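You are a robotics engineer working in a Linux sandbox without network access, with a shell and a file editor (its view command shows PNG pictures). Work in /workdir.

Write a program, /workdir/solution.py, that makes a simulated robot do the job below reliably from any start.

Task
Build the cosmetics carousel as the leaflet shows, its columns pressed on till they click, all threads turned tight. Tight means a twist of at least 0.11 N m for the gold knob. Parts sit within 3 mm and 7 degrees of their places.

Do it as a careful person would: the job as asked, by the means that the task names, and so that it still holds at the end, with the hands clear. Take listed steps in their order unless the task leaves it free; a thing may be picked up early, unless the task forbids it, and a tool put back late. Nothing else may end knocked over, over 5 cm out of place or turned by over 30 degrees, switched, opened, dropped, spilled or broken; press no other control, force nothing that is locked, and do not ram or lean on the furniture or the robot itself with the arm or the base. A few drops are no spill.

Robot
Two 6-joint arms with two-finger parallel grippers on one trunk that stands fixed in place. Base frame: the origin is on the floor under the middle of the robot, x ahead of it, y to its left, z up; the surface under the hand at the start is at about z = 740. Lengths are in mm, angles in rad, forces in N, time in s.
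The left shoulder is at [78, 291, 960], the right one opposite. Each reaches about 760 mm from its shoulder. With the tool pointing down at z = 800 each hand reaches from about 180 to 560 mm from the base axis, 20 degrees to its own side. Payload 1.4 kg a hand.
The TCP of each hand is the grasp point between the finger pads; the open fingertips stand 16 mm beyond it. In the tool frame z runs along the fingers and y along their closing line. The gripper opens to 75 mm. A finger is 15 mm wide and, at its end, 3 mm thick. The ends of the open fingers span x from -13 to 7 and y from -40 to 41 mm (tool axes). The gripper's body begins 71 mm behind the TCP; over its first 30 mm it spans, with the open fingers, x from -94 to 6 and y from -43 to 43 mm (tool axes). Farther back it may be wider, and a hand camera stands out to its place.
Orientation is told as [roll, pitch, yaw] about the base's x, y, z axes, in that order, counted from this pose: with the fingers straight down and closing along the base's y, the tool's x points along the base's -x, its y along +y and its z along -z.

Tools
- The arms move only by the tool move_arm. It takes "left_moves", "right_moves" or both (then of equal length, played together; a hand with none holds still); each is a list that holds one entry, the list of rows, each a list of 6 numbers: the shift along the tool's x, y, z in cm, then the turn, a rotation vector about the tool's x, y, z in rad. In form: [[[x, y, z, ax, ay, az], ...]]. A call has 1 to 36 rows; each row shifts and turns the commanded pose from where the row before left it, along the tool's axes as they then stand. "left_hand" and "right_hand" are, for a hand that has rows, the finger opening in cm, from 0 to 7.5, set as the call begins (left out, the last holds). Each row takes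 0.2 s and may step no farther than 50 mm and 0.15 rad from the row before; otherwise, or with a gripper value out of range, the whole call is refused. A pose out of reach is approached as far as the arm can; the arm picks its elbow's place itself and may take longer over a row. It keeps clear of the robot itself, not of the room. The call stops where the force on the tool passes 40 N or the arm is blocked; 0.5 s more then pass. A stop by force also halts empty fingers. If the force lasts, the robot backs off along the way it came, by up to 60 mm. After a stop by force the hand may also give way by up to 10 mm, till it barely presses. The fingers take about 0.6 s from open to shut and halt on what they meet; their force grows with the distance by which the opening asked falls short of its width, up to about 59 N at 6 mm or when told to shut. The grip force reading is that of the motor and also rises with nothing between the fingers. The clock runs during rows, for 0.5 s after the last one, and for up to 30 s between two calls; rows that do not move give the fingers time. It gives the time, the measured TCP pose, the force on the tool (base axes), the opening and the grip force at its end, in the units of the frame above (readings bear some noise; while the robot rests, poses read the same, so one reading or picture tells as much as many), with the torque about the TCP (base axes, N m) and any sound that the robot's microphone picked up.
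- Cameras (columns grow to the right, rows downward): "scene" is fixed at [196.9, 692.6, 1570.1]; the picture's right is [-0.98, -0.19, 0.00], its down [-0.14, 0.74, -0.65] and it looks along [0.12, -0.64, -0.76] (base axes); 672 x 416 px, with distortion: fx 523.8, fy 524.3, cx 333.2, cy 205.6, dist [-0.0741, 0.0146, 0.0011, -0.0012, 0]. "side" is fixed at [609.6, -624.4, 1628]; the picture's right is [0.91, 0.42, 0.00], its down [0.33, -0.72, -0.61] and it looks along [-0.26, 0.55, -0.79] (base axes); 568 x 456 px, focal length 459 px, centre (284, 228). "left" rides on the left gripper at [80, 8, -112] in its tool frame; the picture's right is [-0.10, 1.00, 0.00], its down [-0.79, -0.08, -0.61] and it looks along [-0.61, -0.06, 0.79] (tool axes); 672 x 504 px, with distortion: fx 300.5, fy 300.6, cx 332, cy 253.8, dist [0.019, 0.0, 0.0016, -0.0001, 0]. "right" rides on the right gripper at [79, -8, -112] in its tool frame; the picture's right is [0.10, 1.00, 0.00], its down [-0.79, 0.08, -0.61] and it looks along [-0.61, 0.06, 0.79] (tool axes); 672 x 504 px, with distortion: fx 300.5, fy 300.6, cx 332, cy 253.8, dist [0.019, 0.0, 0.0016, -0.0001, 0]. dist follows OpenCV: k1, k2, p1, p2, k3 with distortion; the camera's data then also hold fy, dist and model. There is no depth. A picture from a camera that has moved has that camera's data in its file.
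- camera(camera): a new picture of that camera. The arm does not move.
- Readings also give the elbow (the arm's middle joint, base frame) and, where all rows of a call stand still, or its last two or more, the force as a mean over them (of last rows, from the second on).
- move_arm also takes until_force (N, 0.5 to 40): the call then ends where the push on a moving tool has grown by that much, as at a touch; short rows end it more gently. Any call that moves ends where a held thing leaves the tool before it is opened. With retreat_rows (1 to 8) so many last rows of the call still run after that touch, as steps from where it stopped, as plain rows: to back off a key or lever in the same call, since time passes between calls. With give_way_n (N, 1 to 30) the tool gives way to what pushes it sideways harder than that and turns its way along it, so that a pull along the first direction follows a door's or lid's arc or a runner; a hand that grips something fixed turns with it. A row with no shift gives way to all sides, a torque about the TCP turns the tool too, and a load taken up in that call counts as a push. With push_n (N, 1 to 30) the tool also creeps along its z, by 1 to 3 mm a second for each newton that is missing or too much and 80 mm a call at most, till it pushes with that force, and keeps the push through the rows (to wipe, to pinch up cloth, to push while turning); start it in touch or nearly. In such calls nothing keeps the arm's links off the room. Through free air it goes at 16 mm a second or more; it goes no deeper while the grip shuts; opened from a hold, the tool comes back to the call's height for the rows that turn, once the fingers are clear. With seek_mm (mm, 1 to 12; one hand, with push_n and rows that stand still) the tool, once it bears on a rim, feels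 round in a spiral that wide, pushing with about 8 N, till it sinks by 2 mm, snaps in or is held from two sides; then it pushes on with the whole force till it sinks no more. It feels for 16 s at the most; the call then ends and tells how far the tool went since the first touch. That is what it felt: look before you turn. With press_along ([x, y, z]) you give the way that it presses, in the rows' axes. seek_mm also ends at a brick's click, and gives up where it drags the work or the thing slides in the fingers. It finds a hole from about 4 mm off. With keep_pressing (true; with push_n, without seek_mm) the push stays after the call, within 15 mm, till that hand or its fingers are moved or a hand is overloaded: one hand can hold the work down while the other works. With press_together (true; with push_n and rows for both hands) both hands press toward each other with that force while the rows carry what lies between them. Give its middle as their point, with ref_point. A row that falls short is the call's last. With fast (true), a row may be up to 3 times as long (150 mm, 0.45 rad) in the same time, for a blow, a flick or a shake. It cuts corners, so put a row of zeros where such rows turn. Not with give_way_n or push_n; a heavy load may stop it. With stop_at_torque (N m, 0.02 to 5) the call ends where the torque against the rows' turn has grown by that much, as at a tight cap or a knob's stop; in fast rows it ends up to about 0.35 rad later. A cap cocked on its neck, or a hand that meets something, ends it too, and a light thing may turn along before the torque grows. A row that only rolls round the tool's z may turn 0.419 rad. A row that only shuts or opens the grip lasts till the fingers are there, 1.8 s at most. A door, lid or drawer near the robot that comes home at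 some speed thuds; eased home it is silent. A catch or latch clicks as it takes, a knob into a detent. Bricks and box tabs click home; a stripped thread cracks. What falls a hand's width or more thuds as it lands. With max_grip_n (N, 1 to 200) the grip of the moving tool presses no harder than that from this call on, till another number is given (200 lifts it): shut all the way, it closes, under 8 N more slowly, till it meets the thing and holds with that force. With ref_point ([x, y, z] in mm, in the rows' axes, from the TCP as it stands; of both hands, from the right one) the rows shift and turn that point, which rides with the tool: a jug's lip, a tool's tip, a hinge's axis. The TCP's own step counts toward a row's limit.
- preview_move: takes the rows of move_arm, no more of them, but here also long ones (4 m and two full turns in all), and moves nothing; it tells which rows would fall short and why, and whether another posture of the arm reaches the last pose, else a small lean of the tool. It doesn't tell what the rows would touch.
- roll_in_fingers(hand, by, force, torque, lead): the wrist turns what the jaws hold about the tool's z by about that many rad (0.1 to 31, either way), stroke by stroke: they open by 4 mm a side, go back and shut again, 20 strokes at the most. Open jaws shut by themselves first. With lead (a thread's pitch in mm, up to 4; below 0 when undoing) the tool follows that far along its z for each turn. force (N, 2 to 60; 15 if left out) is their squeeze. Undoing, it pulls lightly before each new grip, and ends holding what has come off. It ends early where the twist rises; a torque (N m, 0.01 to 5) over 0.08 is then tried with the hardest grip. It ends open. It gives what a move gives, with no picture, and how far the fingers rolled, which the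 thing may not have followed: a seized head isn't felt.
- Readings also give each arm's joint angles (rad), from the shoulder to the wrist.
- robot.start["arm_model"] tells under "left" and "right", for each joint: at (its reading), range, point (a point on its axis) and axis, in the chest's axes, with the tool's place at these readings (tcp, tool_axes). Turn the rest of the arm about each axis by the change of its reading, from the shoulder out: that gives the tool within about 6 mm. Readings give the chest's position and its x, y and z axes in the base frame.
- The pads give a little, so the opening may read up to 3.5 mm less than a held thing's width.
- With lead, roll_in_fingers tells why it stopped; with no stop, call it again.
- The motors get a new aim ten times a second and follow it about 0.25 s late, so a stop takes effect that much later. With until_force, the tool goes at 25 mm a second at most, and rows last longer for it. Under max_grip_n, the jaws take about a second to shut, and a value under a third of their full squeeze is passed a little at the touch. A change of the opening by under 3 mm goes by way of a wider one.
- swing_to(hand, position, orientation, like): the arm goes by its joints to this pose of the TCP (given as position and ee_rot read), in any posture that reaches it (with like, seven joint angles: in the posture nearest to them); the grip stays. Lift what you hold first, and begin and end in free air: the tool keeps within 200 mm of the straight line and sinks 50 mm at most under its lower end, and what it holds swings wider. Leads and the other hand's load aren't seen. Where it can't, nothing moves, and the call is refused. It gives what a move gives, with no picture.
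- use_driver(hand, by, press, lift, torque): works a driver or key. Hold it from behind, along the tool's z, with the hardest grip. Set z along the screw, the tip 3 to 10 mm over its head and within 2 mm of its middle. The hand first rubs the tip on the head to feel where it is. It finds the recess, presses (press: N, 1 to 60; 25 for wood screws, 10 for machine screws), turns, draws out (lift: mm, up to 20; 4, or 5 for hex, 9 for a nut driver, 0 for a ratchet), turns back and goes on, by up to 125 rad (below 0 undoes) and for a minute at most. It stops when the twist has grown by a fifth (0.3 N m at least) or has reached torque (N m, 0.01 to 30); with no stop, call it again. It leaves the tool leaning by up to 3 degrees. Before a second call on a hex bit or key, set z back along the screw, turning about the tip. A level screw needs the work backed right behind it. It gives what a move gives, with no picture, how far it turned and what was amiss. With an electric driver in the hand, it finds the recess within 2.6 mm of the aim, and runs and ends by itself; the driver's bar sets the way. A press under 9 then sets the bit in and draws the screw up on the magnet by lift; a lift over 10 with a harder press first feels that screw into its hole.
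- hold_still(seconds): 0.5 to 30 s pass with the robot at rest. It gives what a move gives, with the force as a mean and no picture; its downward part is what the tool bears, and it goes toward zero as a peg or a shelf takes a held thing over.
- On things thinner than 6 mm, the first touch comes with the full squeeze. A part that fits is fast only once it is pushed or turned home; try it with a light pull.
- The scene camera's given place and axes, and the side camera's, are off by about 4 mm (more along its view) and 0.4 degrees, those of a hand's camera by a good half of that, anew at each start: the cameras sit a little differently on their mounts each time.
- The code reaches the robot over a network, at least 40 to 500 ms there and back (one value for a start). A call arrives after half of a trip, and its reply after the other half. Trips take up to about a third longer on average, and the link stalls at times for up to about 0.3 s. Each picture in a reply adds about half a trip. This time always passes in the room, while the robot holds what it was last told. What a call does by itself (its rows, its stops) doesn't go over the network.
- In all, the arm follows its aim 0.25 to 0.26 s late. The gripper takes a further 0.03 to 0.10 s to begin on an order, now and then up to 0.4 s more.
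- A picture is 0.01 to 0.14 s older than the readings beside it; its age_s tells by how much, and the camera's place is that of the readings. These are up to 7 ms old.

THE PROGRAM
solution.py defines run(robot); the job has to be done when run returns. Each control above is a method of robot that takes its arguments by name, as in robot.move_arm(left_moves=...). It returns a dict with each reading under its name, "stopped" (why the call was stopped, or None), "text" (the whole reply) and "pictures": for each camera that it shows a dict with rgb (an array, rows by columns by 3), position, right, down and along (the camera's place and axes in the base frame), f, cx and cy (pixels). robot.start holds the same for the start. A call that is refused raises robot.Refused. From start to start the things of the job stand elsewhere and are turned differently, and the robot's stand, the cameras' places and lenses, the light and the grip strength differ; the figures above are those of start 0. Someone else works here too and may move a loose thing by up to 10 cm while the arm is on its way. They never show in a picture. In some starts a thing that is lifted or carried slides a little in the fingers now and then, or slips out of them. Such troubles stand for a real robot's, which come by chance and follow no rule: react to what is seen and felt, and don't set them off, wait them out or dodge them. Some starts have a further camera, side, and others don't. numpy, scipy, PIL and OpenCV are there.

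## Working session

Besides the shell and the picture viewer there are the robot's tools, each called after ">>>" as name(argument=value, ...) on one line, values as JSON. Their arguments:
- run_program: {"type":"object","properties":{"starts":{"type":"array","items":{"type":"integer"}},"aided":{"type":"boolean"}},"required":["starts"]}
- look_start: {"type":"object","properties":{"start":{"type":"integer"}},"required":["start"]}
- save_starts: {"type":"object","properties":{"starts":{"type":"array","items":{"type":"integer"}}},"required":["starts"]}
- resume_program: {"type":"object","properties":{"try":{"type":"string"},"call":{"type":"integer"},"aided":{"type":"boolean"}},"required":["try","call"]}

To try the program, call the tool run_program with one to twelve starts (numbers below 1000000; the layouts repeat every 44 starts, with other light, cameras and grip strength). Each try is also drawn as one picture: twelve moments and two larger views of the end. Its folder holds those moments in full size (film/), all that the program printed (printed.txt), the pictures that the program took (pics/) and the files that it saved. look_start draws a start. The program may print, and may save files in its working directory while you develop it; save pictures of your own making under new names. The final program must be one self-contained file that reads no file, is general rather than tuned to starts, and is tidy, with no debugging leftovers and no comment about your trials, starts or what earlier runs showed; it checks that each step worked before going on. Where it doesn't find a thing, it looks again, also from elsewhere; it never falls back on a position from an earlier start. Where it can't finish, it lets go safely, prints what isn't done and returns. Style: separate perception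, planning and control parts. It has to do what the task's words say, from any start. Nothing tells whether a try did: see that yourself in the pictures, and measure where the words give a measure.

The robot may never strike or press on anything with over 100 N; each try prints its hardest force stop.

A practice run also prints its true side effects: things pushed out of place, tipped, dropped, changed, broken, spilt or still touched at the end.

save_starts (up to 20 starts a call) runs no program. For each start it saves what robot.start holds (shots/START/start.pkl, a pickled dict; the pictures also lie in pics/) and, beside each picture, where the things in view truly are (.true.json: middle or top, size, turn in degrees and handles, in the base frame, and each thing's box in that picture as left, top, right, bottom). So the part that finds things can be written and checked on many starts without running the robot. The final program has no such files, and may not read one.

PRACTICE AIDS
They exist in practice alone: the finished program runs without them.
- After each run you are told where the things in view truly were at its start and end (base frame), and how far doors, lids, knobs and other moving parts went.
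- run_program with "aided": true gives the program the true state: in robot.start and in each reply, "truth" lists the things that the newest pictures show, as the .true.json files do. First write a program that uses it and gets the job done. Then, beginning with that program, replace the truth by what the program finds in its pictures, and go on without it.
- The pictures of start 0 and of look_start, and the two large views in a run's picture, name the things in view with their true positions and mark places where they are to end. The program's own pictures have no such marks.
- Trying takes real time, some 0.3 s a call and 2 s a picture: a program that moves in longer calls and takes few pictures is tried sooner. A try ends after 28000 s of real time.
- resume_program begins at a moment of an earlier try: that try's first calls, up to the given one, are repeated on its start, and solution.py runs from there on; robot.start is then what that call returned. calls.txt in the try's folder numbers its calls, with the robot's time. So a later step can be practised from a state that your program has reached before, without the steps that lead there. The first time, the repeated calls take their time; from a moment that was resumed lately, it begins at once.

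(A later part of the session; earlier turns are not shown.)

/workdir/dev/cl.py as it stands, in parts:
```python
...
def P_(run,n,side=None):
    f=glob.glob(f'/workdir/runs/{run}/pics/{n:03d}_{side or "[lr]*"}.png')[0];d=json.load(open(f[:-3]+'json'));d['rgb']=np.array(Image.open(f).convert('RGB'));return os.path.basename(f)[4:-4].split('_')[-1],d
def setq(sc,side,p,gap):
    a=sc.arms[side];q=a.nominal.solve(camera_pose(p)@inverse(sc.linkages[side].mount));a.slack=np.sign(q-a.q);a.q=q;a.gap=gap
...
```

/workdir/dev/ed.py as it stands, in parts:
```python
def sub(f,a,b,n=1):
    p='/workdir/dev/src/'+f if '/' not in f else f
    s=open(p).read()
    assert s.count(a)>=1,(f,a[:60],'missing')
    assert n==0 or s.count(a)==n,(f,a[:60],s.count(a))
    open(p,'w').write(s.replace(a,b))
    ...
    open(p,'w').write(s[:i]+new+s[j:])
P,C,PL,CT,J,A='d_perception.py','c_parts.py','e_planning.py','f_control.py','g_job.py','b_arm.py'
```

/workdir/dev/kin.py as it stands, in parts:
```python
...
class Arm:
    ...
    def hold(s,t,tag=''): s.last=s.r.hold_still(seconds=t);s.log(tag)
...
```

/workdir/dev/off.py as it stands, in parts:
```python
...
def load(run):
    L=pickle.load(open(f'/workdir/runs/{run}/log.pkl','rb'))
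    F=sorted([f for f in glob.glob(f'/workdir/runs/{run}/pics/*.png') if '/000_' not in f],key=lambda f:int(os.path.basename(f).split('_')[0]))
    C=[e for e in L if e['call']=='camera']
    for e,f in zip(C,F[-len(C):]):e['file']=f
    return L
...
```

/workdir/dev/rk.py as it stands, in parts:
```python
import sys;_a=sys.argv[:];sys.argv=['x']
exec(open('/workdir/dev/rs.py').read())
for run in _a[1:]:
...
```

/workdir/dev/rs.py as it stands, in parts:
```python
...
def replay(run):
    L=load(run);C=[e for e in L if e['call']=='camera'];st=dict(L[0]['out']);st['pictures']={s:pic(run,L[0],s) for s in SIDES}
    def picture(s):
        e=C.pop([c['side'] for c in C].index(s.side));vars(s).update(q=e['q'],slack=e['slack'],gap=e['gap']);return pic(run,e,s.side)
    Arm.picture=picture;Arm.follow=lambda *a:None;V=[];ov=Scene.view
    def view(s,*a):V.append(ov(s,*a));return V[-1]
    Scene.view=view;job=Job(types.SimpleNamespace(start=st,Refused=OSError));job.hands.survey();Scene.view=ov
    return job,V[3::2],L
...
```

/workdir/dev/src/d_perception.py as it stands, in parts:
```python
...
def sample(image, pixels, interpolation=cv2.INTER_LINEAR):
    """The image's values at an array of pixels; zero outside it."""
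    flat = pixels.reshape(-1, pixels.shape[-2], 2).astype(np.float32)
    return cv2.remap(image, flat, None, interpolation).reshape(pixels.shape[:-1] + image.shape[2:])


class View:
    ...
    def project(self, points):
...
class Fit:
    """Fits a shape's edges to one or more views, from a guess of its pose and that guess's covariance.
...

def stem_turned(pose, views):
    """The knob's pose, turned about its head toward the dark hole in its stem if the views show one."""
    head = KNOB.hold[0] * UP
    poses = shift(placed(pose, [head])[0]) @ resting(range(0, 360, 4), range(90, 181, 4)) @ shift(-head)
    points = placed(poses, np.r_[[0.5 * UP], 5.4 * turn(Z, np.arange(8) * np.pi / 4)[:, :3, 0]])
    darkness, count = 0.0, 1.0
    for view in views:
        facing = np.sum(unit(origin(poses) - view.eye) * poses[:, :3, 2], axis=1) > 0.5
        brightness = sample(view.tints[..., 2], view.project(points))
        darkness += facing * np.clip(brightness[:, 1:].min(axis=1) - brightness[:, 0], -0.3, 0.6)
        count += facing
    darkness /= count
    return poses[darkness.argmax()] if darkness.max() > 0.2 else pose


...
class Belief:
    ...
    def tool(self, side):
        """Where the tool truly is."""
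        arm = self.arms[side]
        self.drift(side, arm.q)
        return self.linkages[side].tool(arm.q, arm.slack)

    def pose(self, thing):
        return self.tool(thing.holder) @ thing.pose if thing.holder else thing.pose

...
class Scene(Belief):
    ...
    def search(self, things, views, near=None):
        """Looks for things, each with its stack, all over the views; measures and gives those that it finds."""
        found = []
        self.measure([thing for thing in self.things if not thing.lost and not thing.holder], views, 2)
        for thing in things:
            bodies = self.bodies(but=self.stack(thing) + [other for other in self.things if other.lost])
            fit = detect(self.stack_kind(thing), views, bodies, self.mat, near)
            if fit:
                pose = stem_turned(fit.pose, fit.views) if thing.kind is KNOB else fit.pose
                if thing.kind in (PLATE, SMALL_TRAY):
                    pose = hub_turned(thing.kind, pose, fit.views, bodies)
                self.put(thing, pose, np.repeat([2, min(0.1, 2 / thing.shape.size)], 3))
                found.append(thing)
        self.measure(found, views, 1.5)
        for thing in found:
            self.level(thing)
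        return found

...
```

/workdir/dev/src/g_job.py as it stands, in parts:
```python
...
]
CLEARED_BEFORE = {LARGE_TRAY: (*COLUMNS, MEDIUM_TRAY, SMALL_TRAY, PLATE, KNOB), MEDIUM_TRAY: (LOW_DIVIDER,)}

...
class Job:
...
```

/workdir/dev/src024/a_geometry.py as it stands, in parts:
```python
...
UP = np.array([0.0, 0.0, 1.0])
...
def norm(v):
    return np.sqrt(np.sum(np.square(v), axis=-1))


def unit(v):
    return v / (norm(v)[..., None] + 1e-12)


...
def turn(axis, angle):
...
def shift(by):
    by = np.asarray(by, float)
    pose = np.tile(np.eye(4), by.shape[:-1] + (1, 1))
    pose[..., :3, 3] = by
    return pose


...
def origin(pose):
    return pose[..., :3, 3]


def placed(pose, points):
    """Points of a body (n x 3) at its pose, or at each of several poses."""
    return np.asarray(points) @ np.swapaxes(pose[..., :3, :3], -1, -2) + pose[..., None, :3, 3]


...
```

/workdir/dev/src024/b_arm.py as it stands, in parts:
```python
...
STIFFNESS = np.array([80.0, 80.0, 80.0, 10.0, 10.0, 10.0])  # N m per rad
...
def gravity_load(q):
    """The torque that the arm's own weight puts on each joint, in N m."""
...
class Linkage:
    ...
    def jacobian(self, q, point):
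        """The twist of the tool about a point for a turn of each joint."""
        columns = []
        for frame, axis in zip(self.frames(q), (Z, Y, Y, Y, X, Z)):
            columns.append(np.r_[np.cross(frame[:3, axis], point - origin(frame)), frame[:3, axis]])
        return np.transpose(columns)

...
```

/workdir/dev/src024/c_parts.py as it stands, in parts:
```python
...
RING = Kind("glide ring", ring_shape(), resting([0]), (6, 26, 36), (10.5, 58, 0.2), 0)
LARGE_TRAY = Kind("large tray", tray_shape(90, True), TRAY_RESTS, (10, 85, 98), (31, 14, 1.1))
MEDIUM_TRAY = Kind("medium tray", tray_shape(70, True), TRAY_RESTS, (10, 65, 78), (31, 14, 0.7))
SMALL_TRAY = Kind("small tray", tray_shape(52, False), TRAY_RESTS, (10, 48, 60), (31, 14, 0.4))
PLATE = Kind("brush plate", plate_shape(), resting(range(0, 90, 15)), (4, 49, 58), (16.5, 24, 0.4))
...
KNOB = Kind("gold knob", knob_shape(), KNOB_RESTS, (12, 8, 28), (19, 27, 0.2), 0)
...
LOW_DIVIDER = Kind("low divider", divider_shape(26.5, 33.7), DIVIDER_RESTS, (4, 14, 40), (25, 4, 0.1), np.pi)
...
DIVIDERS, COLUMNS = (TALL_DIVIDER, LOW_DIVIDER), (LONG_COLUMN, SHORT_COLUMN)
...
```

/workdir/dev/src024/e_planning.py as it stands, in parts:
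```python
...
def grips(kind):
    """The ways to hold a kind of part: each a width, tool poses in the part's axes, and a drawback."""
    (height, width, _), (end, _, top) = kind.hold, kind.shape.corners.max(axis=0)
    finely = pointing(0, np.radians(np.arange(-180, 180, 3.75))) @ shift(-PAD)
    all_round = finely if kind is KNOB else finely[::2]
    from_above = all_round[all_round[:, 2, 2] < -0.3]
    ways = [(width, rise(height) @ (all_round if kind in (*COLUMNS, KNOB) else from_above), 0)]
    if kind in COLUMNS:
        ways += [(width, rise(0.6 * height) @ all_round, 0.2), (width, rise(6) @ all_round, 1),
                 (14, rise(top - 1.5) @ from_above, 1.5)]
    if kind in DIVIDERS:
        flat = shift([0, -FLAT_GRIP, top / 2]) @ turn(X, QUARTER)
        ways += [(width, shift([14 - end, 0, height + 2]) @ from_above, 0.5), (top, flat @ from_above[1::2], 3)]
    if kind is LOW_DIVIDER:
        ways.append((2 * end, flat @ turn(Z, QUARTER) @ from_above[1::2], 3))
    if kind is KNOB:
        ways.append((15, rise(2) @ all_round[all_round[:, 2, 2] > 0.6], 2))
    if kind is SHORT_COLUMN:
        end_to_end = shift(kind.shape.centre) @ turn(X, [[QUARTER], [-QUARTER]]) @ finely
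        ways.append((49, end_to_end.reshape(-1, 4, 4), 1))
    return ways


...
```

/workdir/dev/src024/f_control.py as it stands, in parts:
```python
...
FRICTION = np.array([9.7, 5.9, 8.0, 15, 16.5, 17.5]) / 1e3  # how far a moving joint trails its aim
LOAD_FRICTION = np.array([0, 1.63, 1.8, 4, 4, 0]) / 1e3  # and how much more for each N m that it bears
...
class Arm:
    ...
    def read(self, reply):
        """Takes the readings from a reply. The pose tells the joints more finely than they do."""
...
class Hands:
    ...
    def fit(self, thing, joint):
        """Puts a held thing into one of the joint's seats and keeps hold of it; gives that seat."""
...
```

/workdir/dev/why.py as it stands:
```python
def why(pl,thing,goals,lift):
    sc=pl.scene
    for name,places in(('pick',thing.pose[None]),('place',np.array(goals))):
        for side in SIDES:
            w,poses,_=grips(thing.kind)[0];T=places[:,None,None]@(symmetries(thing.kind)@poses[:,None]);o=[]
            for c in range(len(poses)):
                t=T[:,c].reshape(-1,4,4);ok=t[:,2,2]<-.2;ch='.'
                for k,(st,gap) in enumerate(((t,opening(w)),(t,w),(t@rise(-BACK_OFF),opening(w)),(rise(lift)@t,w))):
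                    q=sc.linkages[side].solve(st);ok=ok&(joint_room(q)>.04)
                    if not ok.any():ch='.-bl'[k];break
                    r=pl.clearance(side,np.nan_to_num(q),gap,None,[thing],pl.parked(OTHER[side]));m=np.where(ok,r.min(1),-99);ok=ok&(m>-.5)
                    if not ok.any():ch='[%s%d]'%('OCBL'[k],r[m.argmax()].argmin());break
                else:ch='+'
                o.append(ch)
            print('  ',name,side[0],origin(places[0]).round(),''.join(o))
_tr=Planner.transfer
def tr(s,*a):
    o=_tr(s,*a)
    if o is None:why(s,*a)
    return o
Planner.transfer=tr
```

View /workdir/dev/m.png

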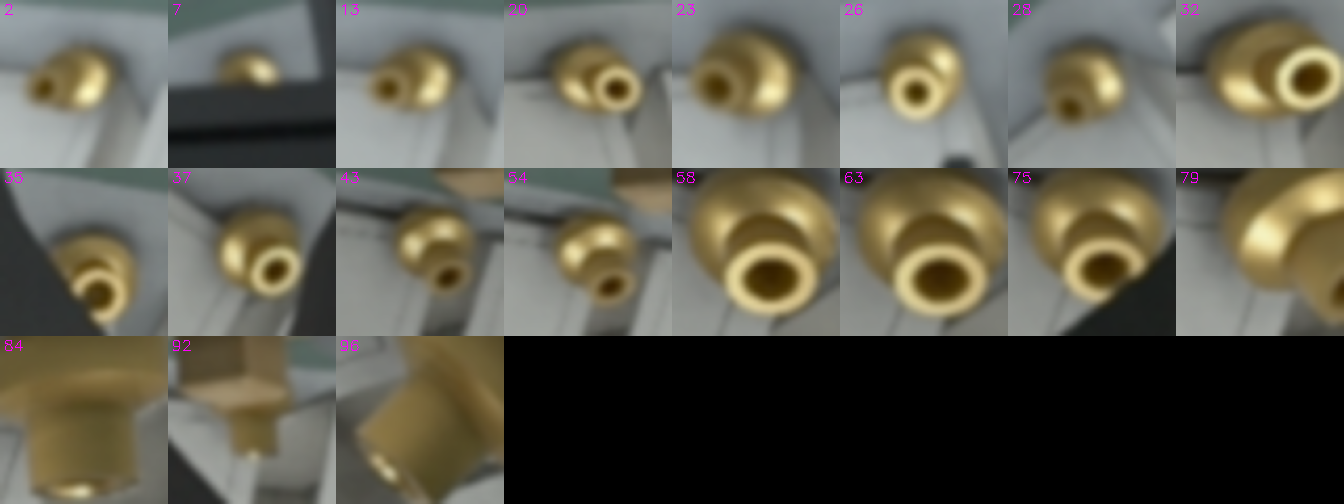

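```bash
cd /workdir && cat > /tmp/c8.py <<'EOF'
exec(open('/workdir/dev/cl.py').read())
run='024_start30838';st=pickle.load(open(f'/workdir/shots/30838/start.pkl','rb'));job=Job(types.SimpleNamespace(start=st,Refused=OSError));sc=job.scene
for n in sorted({int(os.path.basename(f).split('_')[0]) for f in glob.glob(f'/workdir/runs/{run}/pics/*right.png')}):
    if 160<n<520:
        side,p=P_(run,n,'right');setq(sc,side,p,0);a=sc.arms[side];T=a.nominal.tool(a.q)
        J=a.nominal.jacobian(a.q,origin(T))*np.repeat([1e-3,1],3)[:,None];M=np.linalg.inv(J.T)[:3];fr=(FRICTION+LOAD_FRICTION*np.abs(gravity_load(a.q)))*STIFFNESS
        worst=max(norm(M@(fr*s)) for s in itertools.product((1,-1),repeat=6))
        print(n,a.q.round(2),origin(T).round(),'tilt %.0f'%np.degrees(np.arccos(-T[2,2])),'friction force up to %.0f'%worst)
EOF
python /tmp/c8.py | awk 'NR%2==1'; sed -n 300,345p runs/024_start30838/calls.txt | awk '{printf "%s:%s:%s ", $1,$2,substr($4,1,1)}'; ls runs/024_start30838/film
```

```text
166 [0.64 0.82 1.21 0.57 0.36 0.72] [525.   8. 867.] tilt 37 friction force up to 22
177 [0.64 0.85 1.21 0.56 0.36 0.73] [523.   8. 846.] tilt 36 friction force up to 22
188 [0.45 0.65 1.52 0.38 0.31 0.57] [541. -97. 866.] tilt 38 friction force up to 17
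198 [1.01 0.62 1.6  0.44 0.53 0.97] [367.  90. 856.] tilt 40 friction force up to 16
214 [ 0.3   0.95  0.98  0.77 -0.65 -0.99] [573. -64. 864.] tilt 44 friction force up to 29
225 [ 0.3   0.95  0.99  0.76 -0.64 -0.99] [575. -66. 862.] tilt 43 friction force up to 28
234 [ 0.3   0.95  0.99  0.76 -0.64 -0.99] [576. -65. 866.] tilt 44 friction force up to 29
251 [ 0.25  0.93  0.99  0.85 -0.65 -1.05] [570. -95. 871.] tilt 42 friction force up to 28
261 [1.09 0.7  1.51 0.41 0.66 1.01] [365. 124. 857.] tilt 47 friction force up to 17
272 [0.56 1.04 0.89 0.44 0.45 0.58] [624.  -6. 869.] tilt 50 friction force up to 34
283 [0.6  0.92 1.06 0.45 0.48 0.62] [589.  -4. 875.] tilt 48 friction force up to 26
293 [1.12 0.82 1.29 0.53 0.68 1.04] [364. 159. 856.] tilt 47 friction force up to 21
315 [ 0.21  0.08  2.64 -0.56 -0.26 -0.13] [ 413. -189.  858.] tilt 58 friction force up to 11
321 [0.36 0.54 1.3  1.24 0.07 0.73] [ 419. -146.  936.] tilt 5 friction force up to 18
334 [0.61 0.98 0.87 0.8  0.35 0.69] [551.   5. 872.] tilt 34 friction force up to 34
340 [ 0.16 -0.02  2.79 -0.59 -0.29 -0.17] [ 380. -209.  849.] tilt 57 friction force up to 11
354 [ 0.37  1.17  0.68  0.79 -0.87 -1.01] [577.  13. 859.] tilt 55 friction force up to 49
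375 [ 0.34  0.63  2.01 -0.61  0.27  0.23] [ 580. -155.  844.] tilt 65 friction force up to 13
388 [ 0.34  1.11  0.83  0.63 -0.97 -0.97] [578.   8. 861.] tilt 61 friction force up to 36
401 [ 0.34  1.11  0.82  0.63 -0.98 -0.97] [580.  10. 871.] tilt 62 friction force up to 37
411 [ 0.34  1.11  0.83  0.64 -0.99 -0.96] [576.  10. 867.] tilt 62 friction force up to 37
421 [ 0.36  0.93  1.2   0.28 -0.91 -0.91] [572.   9. 871.] tilt 63 friction force up to 23
438 [ 0.34  1.08  0.9   0.57 -0.98 -0.97] [576.  10. 863.] tilt 62 friction force up to 33
445 [ 0.35  1.11  0.82  0.68 -0.97 -0.98] [574.   9. 867.] tilt 61 friction force up to 38
452 [ 0.35  1.1   0.86  0.62 -0.98 -1.02] [574.  12. 861.] tilt 62 friction force up to 35
463 [ 0.36  1.13  0.77  0.72 -0.93 -0.96] [574.  10. 861.] tilt 59 friction force up to 41
482 [ 0.35  1.06  0.92  0.55 -0.93 -0.96] [579.  11. 867.] tilt 61 friction force up to 32
497 [ 0.35  1.06  0.92  0.55 -0.95 -0.97] [577.  12. 868.] tilt 62 friction force up to 32
506 [ 0.35  1.06  0.94  0.56 -0.95 -0.98] [572.  11. 862.] tilt 61 friction force up to 31
516 [ 0.34  1.13  0.82  0.64 -1.   -0.98] [577.  10. 861.] tilt 63 friction force up to 38
300:653.4:s 301:659.6:m 302:659.8:c 303:663.9:m 304:665.2:m 305:666.3:m 306:669.5:m 307:669.7:c 308:671.2:s 309:679.1:m 310:683.1:m 311:684.2:s 312:688.8:m 313:689.0:c 314:689.5:c 315:689.9:c 316:692.2:m 317:693.4:s 318:697.4:m 319:698.4:s 320:699.8:m 321:702.5:m 322:703.5:s 323:704.4:s 324:709.0:m 325:710.8:s 326:718.9:m 327:723.4:m 328:725.2:m 329:726.5:m 330:727.6:m 331:730.4:m 332:730.7:c 333:732.5:s 334:734.8:m 335:735.0:c 336:738.5:m 337:739.7:m 338:742.2:m 339:742.5:c 340:744.0:s 341:752.0:m 342:755.6:m 343:756.9:s 344:761.4:m 345:761.6:c 00_0s.png
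01_41s.png
02_134s.png
03_232s.png
04_366s.png
05_506s.png
06_778s.png
07_1075s.png
08_1323s.png
09_1548s.png
10_1934s.png
11_2250s.png
```

```bash
cd /workdir && cat dev/ed.py && python - <<'EOF'
import re
def sub(f,a,b):
    p='/workdir/dev/src/'+f;s=open(p).read();assert s.count(a)==1,(f,a,s.count(a));open(p,'w').write(s.replace(a,b))
sub('d_perception.py','''def stem_turned(pose, views):
    """The knob's pose, turned about its head toward the dark hole in its stem if the views show one."""
    head = KNOB.hold[0] * UP
    poses = shift(placed(pose, [head])[0])''','''def stem_turned(fit):
    """The knob's fitted pose, turned about its head toward the dark hole in its stem if the views show
    one and the outline agrees."""
    head = KNOB.hold[0] * UP
    poses = shift(placed(fit.pose, [head])[0])''')
sub('d_perception.py','''    darkness, count = 0.0, 1.0
    for view in views:''','''    darkness, count = 0.0, 1.0
    for view in fit.views:''')
sub('d_perception.py','''    return poses[darkness.argmax()] if darkness.max() > 0.2 else pose
''','''    turned = poses[darkness.argmax()]
    support = Fit(fit.shape, turned, np.diag(np.repeat([1, 0.04], 3) ** 2), fit.views, fit.bodies).support
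    return turned if darkness.max() > max(0.2, fit.support - support + 0.1) else fit.pose
''')
sub('d_perception.py','stem_turned(fit.pose, fit.views)','stem_turned(fit)')
sub('e_planning.py','all_round[all_round[:, 2, 2] > 0.6]','all_round[all_round[:, 2, 2] > 0.45]')
sub('g_job.py','CLEARED_BEFORE = {LARGE_TRAY: (*COLUMNS, MEDIUM_TRAY, SMALL_TRAY, PLATE, KNOB), MEDIUM_TRAY: (LOW_DIVIDER,)}',
'''CLEARED_BEFORE = {RING: (KNOB,), LARGE_TRAY: (*COLUMNS, MEDIUM_TRAY, SMALL_TRAY, PLATE, KNOB),
                  MEDIUM_TRAY: (LOW_DIVIDER,)}''')
EOF
diff -r dev/src024 dev/src
cat > /tmp/c9.py <<'EOF'
import sys;_b=sys.argv[:];sys.argv=['x']
exec(open('/workdir/dev/rs.py').read())
ost=stem_turned
def stem_turned(fit):
    oF=Fit;rec=[]
    def F(*a):rec.append(oF(*a));return rec[-1]
    globals()['Fit']=F;om=max;dm=[]
    r=ost(fit);globals()['Fit']=oF
    head = KNOB.hold[0] * UP;P=rec[0].guess
    pts=placed(P,np.r_[[0.5 * UP], 5.4 * turn(Z, np.arange(8) * np.pi / 4)[:, :3, 0]]);D=[]
    for v in fit.views:
        if unit(origin(P)-v.eye)@P[:3,2]>.5:b=sample(v.tints[...,2],v.project(pts));D.append(float(np.clip(b[1:].min()-b[0],-.3,.6)))
    print('   fit',origin(fit.pose).round(),fit.pose[:3,2],'%.2f'%fit.support,'| turned',P[:3,2],'%.2f'%rec[0].support,'dark %.2f n%d'%(sum(D)/(len(D)+1),len(D)),'TAKEN' if r is not fit.pose else 'kept')
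    return r
for run in _b[1:]:
    job,V,L=replay(run);k=job.scene.things[19];print(run,None if k.pose is None else (origin(k.pose).round(),k.pose[:3,2]),flush=True)
EOF
(python /tmp/c9.py 021_start17622 021_start17638 021_start17641 021_start17639 021_start17631 022_start26442 022_start26466 021_start17640 > /tmp/o1 2>&1 &
python /tmp/c9.py 023_start22022 023_start22038 023_start22039 022_start26422 022_start26431 023_start22040 023_start22014 022_start26440 > /tmp/o2 2>&1; wait); cat /tmp/o1 /tmp/o2
```

```text
def sub(f,a,b,n=1):
    p='/workdir/dev/src/'+f if '/' not in f else f
    s=open(p).read()
    assert s.count(a)>=1,(f,a[:60],'missing')
    assert n==0 or s.count(a)==n,(f,a[:60],s.count(a))
    open(p,'w').write(s.replace(a,b))
def cut(f,a,b,new):
    p='/workdir/dev/src/'+f if '/' not in f else f
    s=open(p).read();i=s.index(a);j=s.index(b,i+1) if b else len(s)
    open(p,'w').write(s[:i]+new+s[j:])
P,C,PL,CT,J,A='d_perception.py','c_parts.py','e_planning.py','f_control.py','g_job.py','b_arm.py'
diff -r dev/src024/d_perception.py dev/src/d_perception.py
302,303c302,304
< def stem_turned(pose, views):
<     """The knob's pose, turned about its head toward the dark hole in its stem if the views show one."""
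---
> def stem_turned(fit):
>     """The knob's fitted pose, turned about its head toward the dark hole in its stem if the views show
>     one and the outline agrees."""
305c306
<     poses = shift(placed(pose, [head])[0]) @ resting(range(0, 360, 4), range(90, 181, 4)) @ shift(-head)
---
>     poses = shift(placed(fit.pose, [head])[0]) @ resting(range(0, 360, 4), range(90, 181, 4)) @ shift(-head)
308c309
<     for view in views:
---
>     for view in fit.views:
314c315,317
<     return poses[darkness.argmax()] if darkness.max() > 0.2 else pose
---
>     turned = poses[darkness.argmax()]
>     support = Fit(fit.shape, turned, np.diag(np.repeat([1, 0.04], 3) ** 2), fit.views, fit.bodies).support
>     return turned if darkness.max() > max(0.2, fit.support - support + 0.1) else fit.pose
701c704
<                 pose = stem_turned(fit.pose, fit.views) if thing.kind is KNOB else fit.pose
---
>                 pose = stem_turned(fit) if thing.kind is KNOB else fit.pose
diff -r dev/src024/e_planning.py dev/src/e_planning.py
41c41
<         ways.append((15, rise(2) @ all_round[all_round[:, 2, 2] > 0.6], 2))
---
>         ways.append((15, rise(2) @ all_round[all_round[:, 2, 2] > 0.45], 2))
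diff -r dev/src024/g_job.py dev/src/g_job.py
36c36,37
< CLEARED_BEFORE = {LARGE_TRAY: (*COLUMNS, MEDIUM_TRAY, SMALL_TRAY, PLATE, KNOB), MEDIUM_TRAY: (LOW_DIVIDER,)}
---
> CLEARED_BEFORE = {RING: (KNOB,), LARGE_TRAY: (*COLUMNS, MEDIUM_TRAY, SMALL_TRAY, PLATE, KNOB),
>                   MEDIUM_TRAY: (LOW_DIVIDER,)}
   fit [ 754. -119.  748.] [ 0.04 -0.01  1.  ] 0.71 | turned [-0.19  0.39 -0.9 ] 0.31 dark 0.10 n1 kept
021_start17622 (array([ 754., -119.,  748.]), array([ 0., -0.,  1.]))
   fit [737. -45. 741.] [-0.64  0.53  0.56] 0.65 | turned [ 0.62  0.   -0.79] 0.57 dark 0.49 n5 TAKEN
021_start17638 (array([713., -35., 767.]), array([ 0.63, -0.03, -0.77]))
   fit [711. -49. 740.] [ 0.13 -0.01  0.99] 0.64 | turned [-0.17 -0.95 -0.28] 0.33 dark 0.03 n2 kept
021_start17641 (array([712., -49., 740.]), array([0., 0., 1.]))
   fit [547.  26. 747.] [-0.02 -0.02  1.  ] 0.87 | turned [ 0.72 -0.69  0.  ] 0.40 dark 0.24 n2 kept
021_start17639 (array([546.,  26., 748.]), array([-0., -0.,  1.]))
   fit [ 659. -266.  747.] [-0.17  0.04  0.98] 0.70 | turned [0.62 0.79 0.  ] 0.35 dark 0.00 n0 kept
021_start17631 (array([ 656., -265.,  748.]), array([-0., -0.,  1.]))
   fit [403. -25. 748.] [ 0.02 -0.    1.  ] 0.83 | turned [ 0.17  0.98 -0.14] 0.33 dark 0.20 n1 kept
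022_start26442 (array([403., -25., 748.]), array([0., 0., 1.]))
   fit [ 756. -118.  748.] [ 0.11 -0.03  0.99] 0.61 | turned [-0.19  0.39 -0.9 ] 0.29 dark 0.08 n1 kept
022_start26466 (array([ 756., -118.,  748.]), array([0., 0., 1.]))
   fit [ 405. -163.  748.] [0.01 0.02 1.  ] 0.89 | turned [ 0.98 -0.21 -0.07] 0.32 dark 0.07 n1 kept
021_start17640 (array([ 405., -163.,  748.]), array([0., 0., 1.]))
   fit [ 754. -120.  748.] [0.15 0.   0.99] 0.58 | turned [-0.19  0.39 -0.9 ] 0.27 dark 0.08 n1 kept
023_start22022 (array([ 756., -120.,  748.]), array([0., 0., 1.]))
   fit [741. -41. 741.] [-0.81  0.25  0.53] 0.80 | turned [ 0.67  0.   -0.74] 0.59 dark 0.50 n5 TAKEN
023_start22038 (array([712., -36., 766.]), array([ 0.66, -0.05, -0.75]))
   fit [547.  26. 748.] [-0.02 -0.01  1.  ] 0.88 | turned [ 0.77 -0.64  0.  ] 0.40 dark 0.21 n2 kept
023_start22039 (array([547.,  26., 748.]), array([-0., -0.,  1.]))
   fit [ 755. -119.  748.] [ 0.12 -0.01  0.99] 0.63 | turned [-0.19  0.39 -0.9 ] 0.33 dark 0.10 n1 kept
022_start26422 (array([ 756., -119.,  748.]), array([0., 0., 1.]))
   fit [ 659. -268.  746.] [-0.2   0.01  0.98] 0.72 | turned [0.98 0.21 0.  ] 0.43 dark 0.00 n4 kept
022_start26431 (array([ 655., -267.,  748.]), array([-0., -0.,  1.]))
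   fit [ 405. -164.  747.] [-0.01  0.03  1.  ] 0.84 | turned [ 0.96 -0.27 -0.07] 0.28 dark 0.10 n1 kept
023_start22040 (array([ 404., -163.,  748.]), array([-0.,  0.,  1.]))
   fit [ 404. -242.  748.] [0.01 0.01 1.  ] 0.86 | turned [0.88 0.47 0.  ] 0.37 dark 0.21 n1 kept
023_start22014 (array([ 404., -242.,  748.]), array([ 0., -0.,  1.]))
   fit [ 405. -163.  748.] [0.02 0.03 1.  ] 0.89 | turned [ 0.94 -0.34 -0.07] 0.36 dark 0.17 n1 kept
022_start26440 (array([ 406., -162.,  748.]), array([0., 0., 1.]))
```

```bash
cd /workdir && (python dev/mock.py 38 22 3 > /tmp/o1 2>&1 & python dev/mock.py 41 11 39 > /tmp/o2 2>&1; wait); cut -c1-260 /tmp/o1 /tmp/o2; cat dev/src/*.py > solution.py && python -c "import ast;ast.parse(open('solution.py').read())" && python -m pyflakes solution.py 2>&1 | head; cp solution.py dev/sol025.py; rm -rf dev/src025; cp -r dev/src dev/src025; pgrep -af python | head
```

```text
The carousel is built: its columns have clicked and the knob is tight.
38 108 cpu 1027 s 398 115 gkR59> grR30 scR45> ltL45 tdR30 tdR45 tdL45 tdL15> tdL45 lcL52 mtR37 ldR30 ldR45 @mtL53 ldR30 ldR45 scR37 stR45 scR15 bpR45 gkR0> gkR30 @bpL90 @gkR60 @gkR53
rss 171
   pick l [649.  88. 748.] ..............[O32][O32][O32][O32][O32]
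   pick r [649.  88. 748.] ..................[O32]
   place l [ 577. -157.  772.] .................++
   place r [ 577. -157.  772.] +++++++++b.++++++++
The carousel is built: its columns have clicked and the knob is tight.
22 55 cpu 1019 s 395 115 gkR56> grR23 scR45> lcR30> ltL60 tdR23 tdR38 tdR38 tdR45 lcR30 mtR38 ldR30 ldR38 @mtL68 ldR23 ldR38 scR45 stR45 scR37 bpR45 gkR45 @bpL90 @gkR45 @gkR45
rss 187
The carousel is built: its columns have clicked and the knob is tight.
3 50 cpu 991 s 383 110 grR0 scR15> scL0> stL12> ltL15 tdR0 tdR7 tdR0 tdL7 lcL15 mtR7 ldR15 ldR7 ldR0 ldR8 scR7 stR30 scR22 bpR15 gkR22 @bpL90 @gkR30 @gkR23
rss 195
The carousel is built: its columns have clicked and the knob is tight.
41 55 cpu 978 s 379 110 gkR52> grR23 scL52> stL9> ltL37 tdR23 tdR38 tdL30 tdR38 lcR38 mtR37 ldR23 ldR38 ldL45 ldL53 scR37 stR52 scR37 bpR45 gkR41 @bpL90 @gkR52 @gkR45
rss 170
The carousel is built: its columns have clicked and the knob is tight.
11 43 cpu 920 s 358 106 gkL51> grR8 ltL38 tdR8 tdR8 tdR15 tdR15 lcR30 mtR30 ldR23 ldR15 ldR23 ldR23 scR30 stR30 scR23 bpR30 gkL30 @bpL90 @gkR38 @gkR30
rss 181
The carousel is built: its columns have clicked and the knob is tight.
39 73 cpu 1004 s 386 112 grR23 scR50> scR47> ltL45 tdR15 tdR30 tdL38 tdR23 lcR22 mtR30 ldR23 ldR30 @mtR30 ldR23 ldR30 scR30 stR45 scR15 bpR38 gkL30> gkL26 @bpL90 @gkR38 @gkR41
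rss 181
python3.13: No module named pyflakes
```

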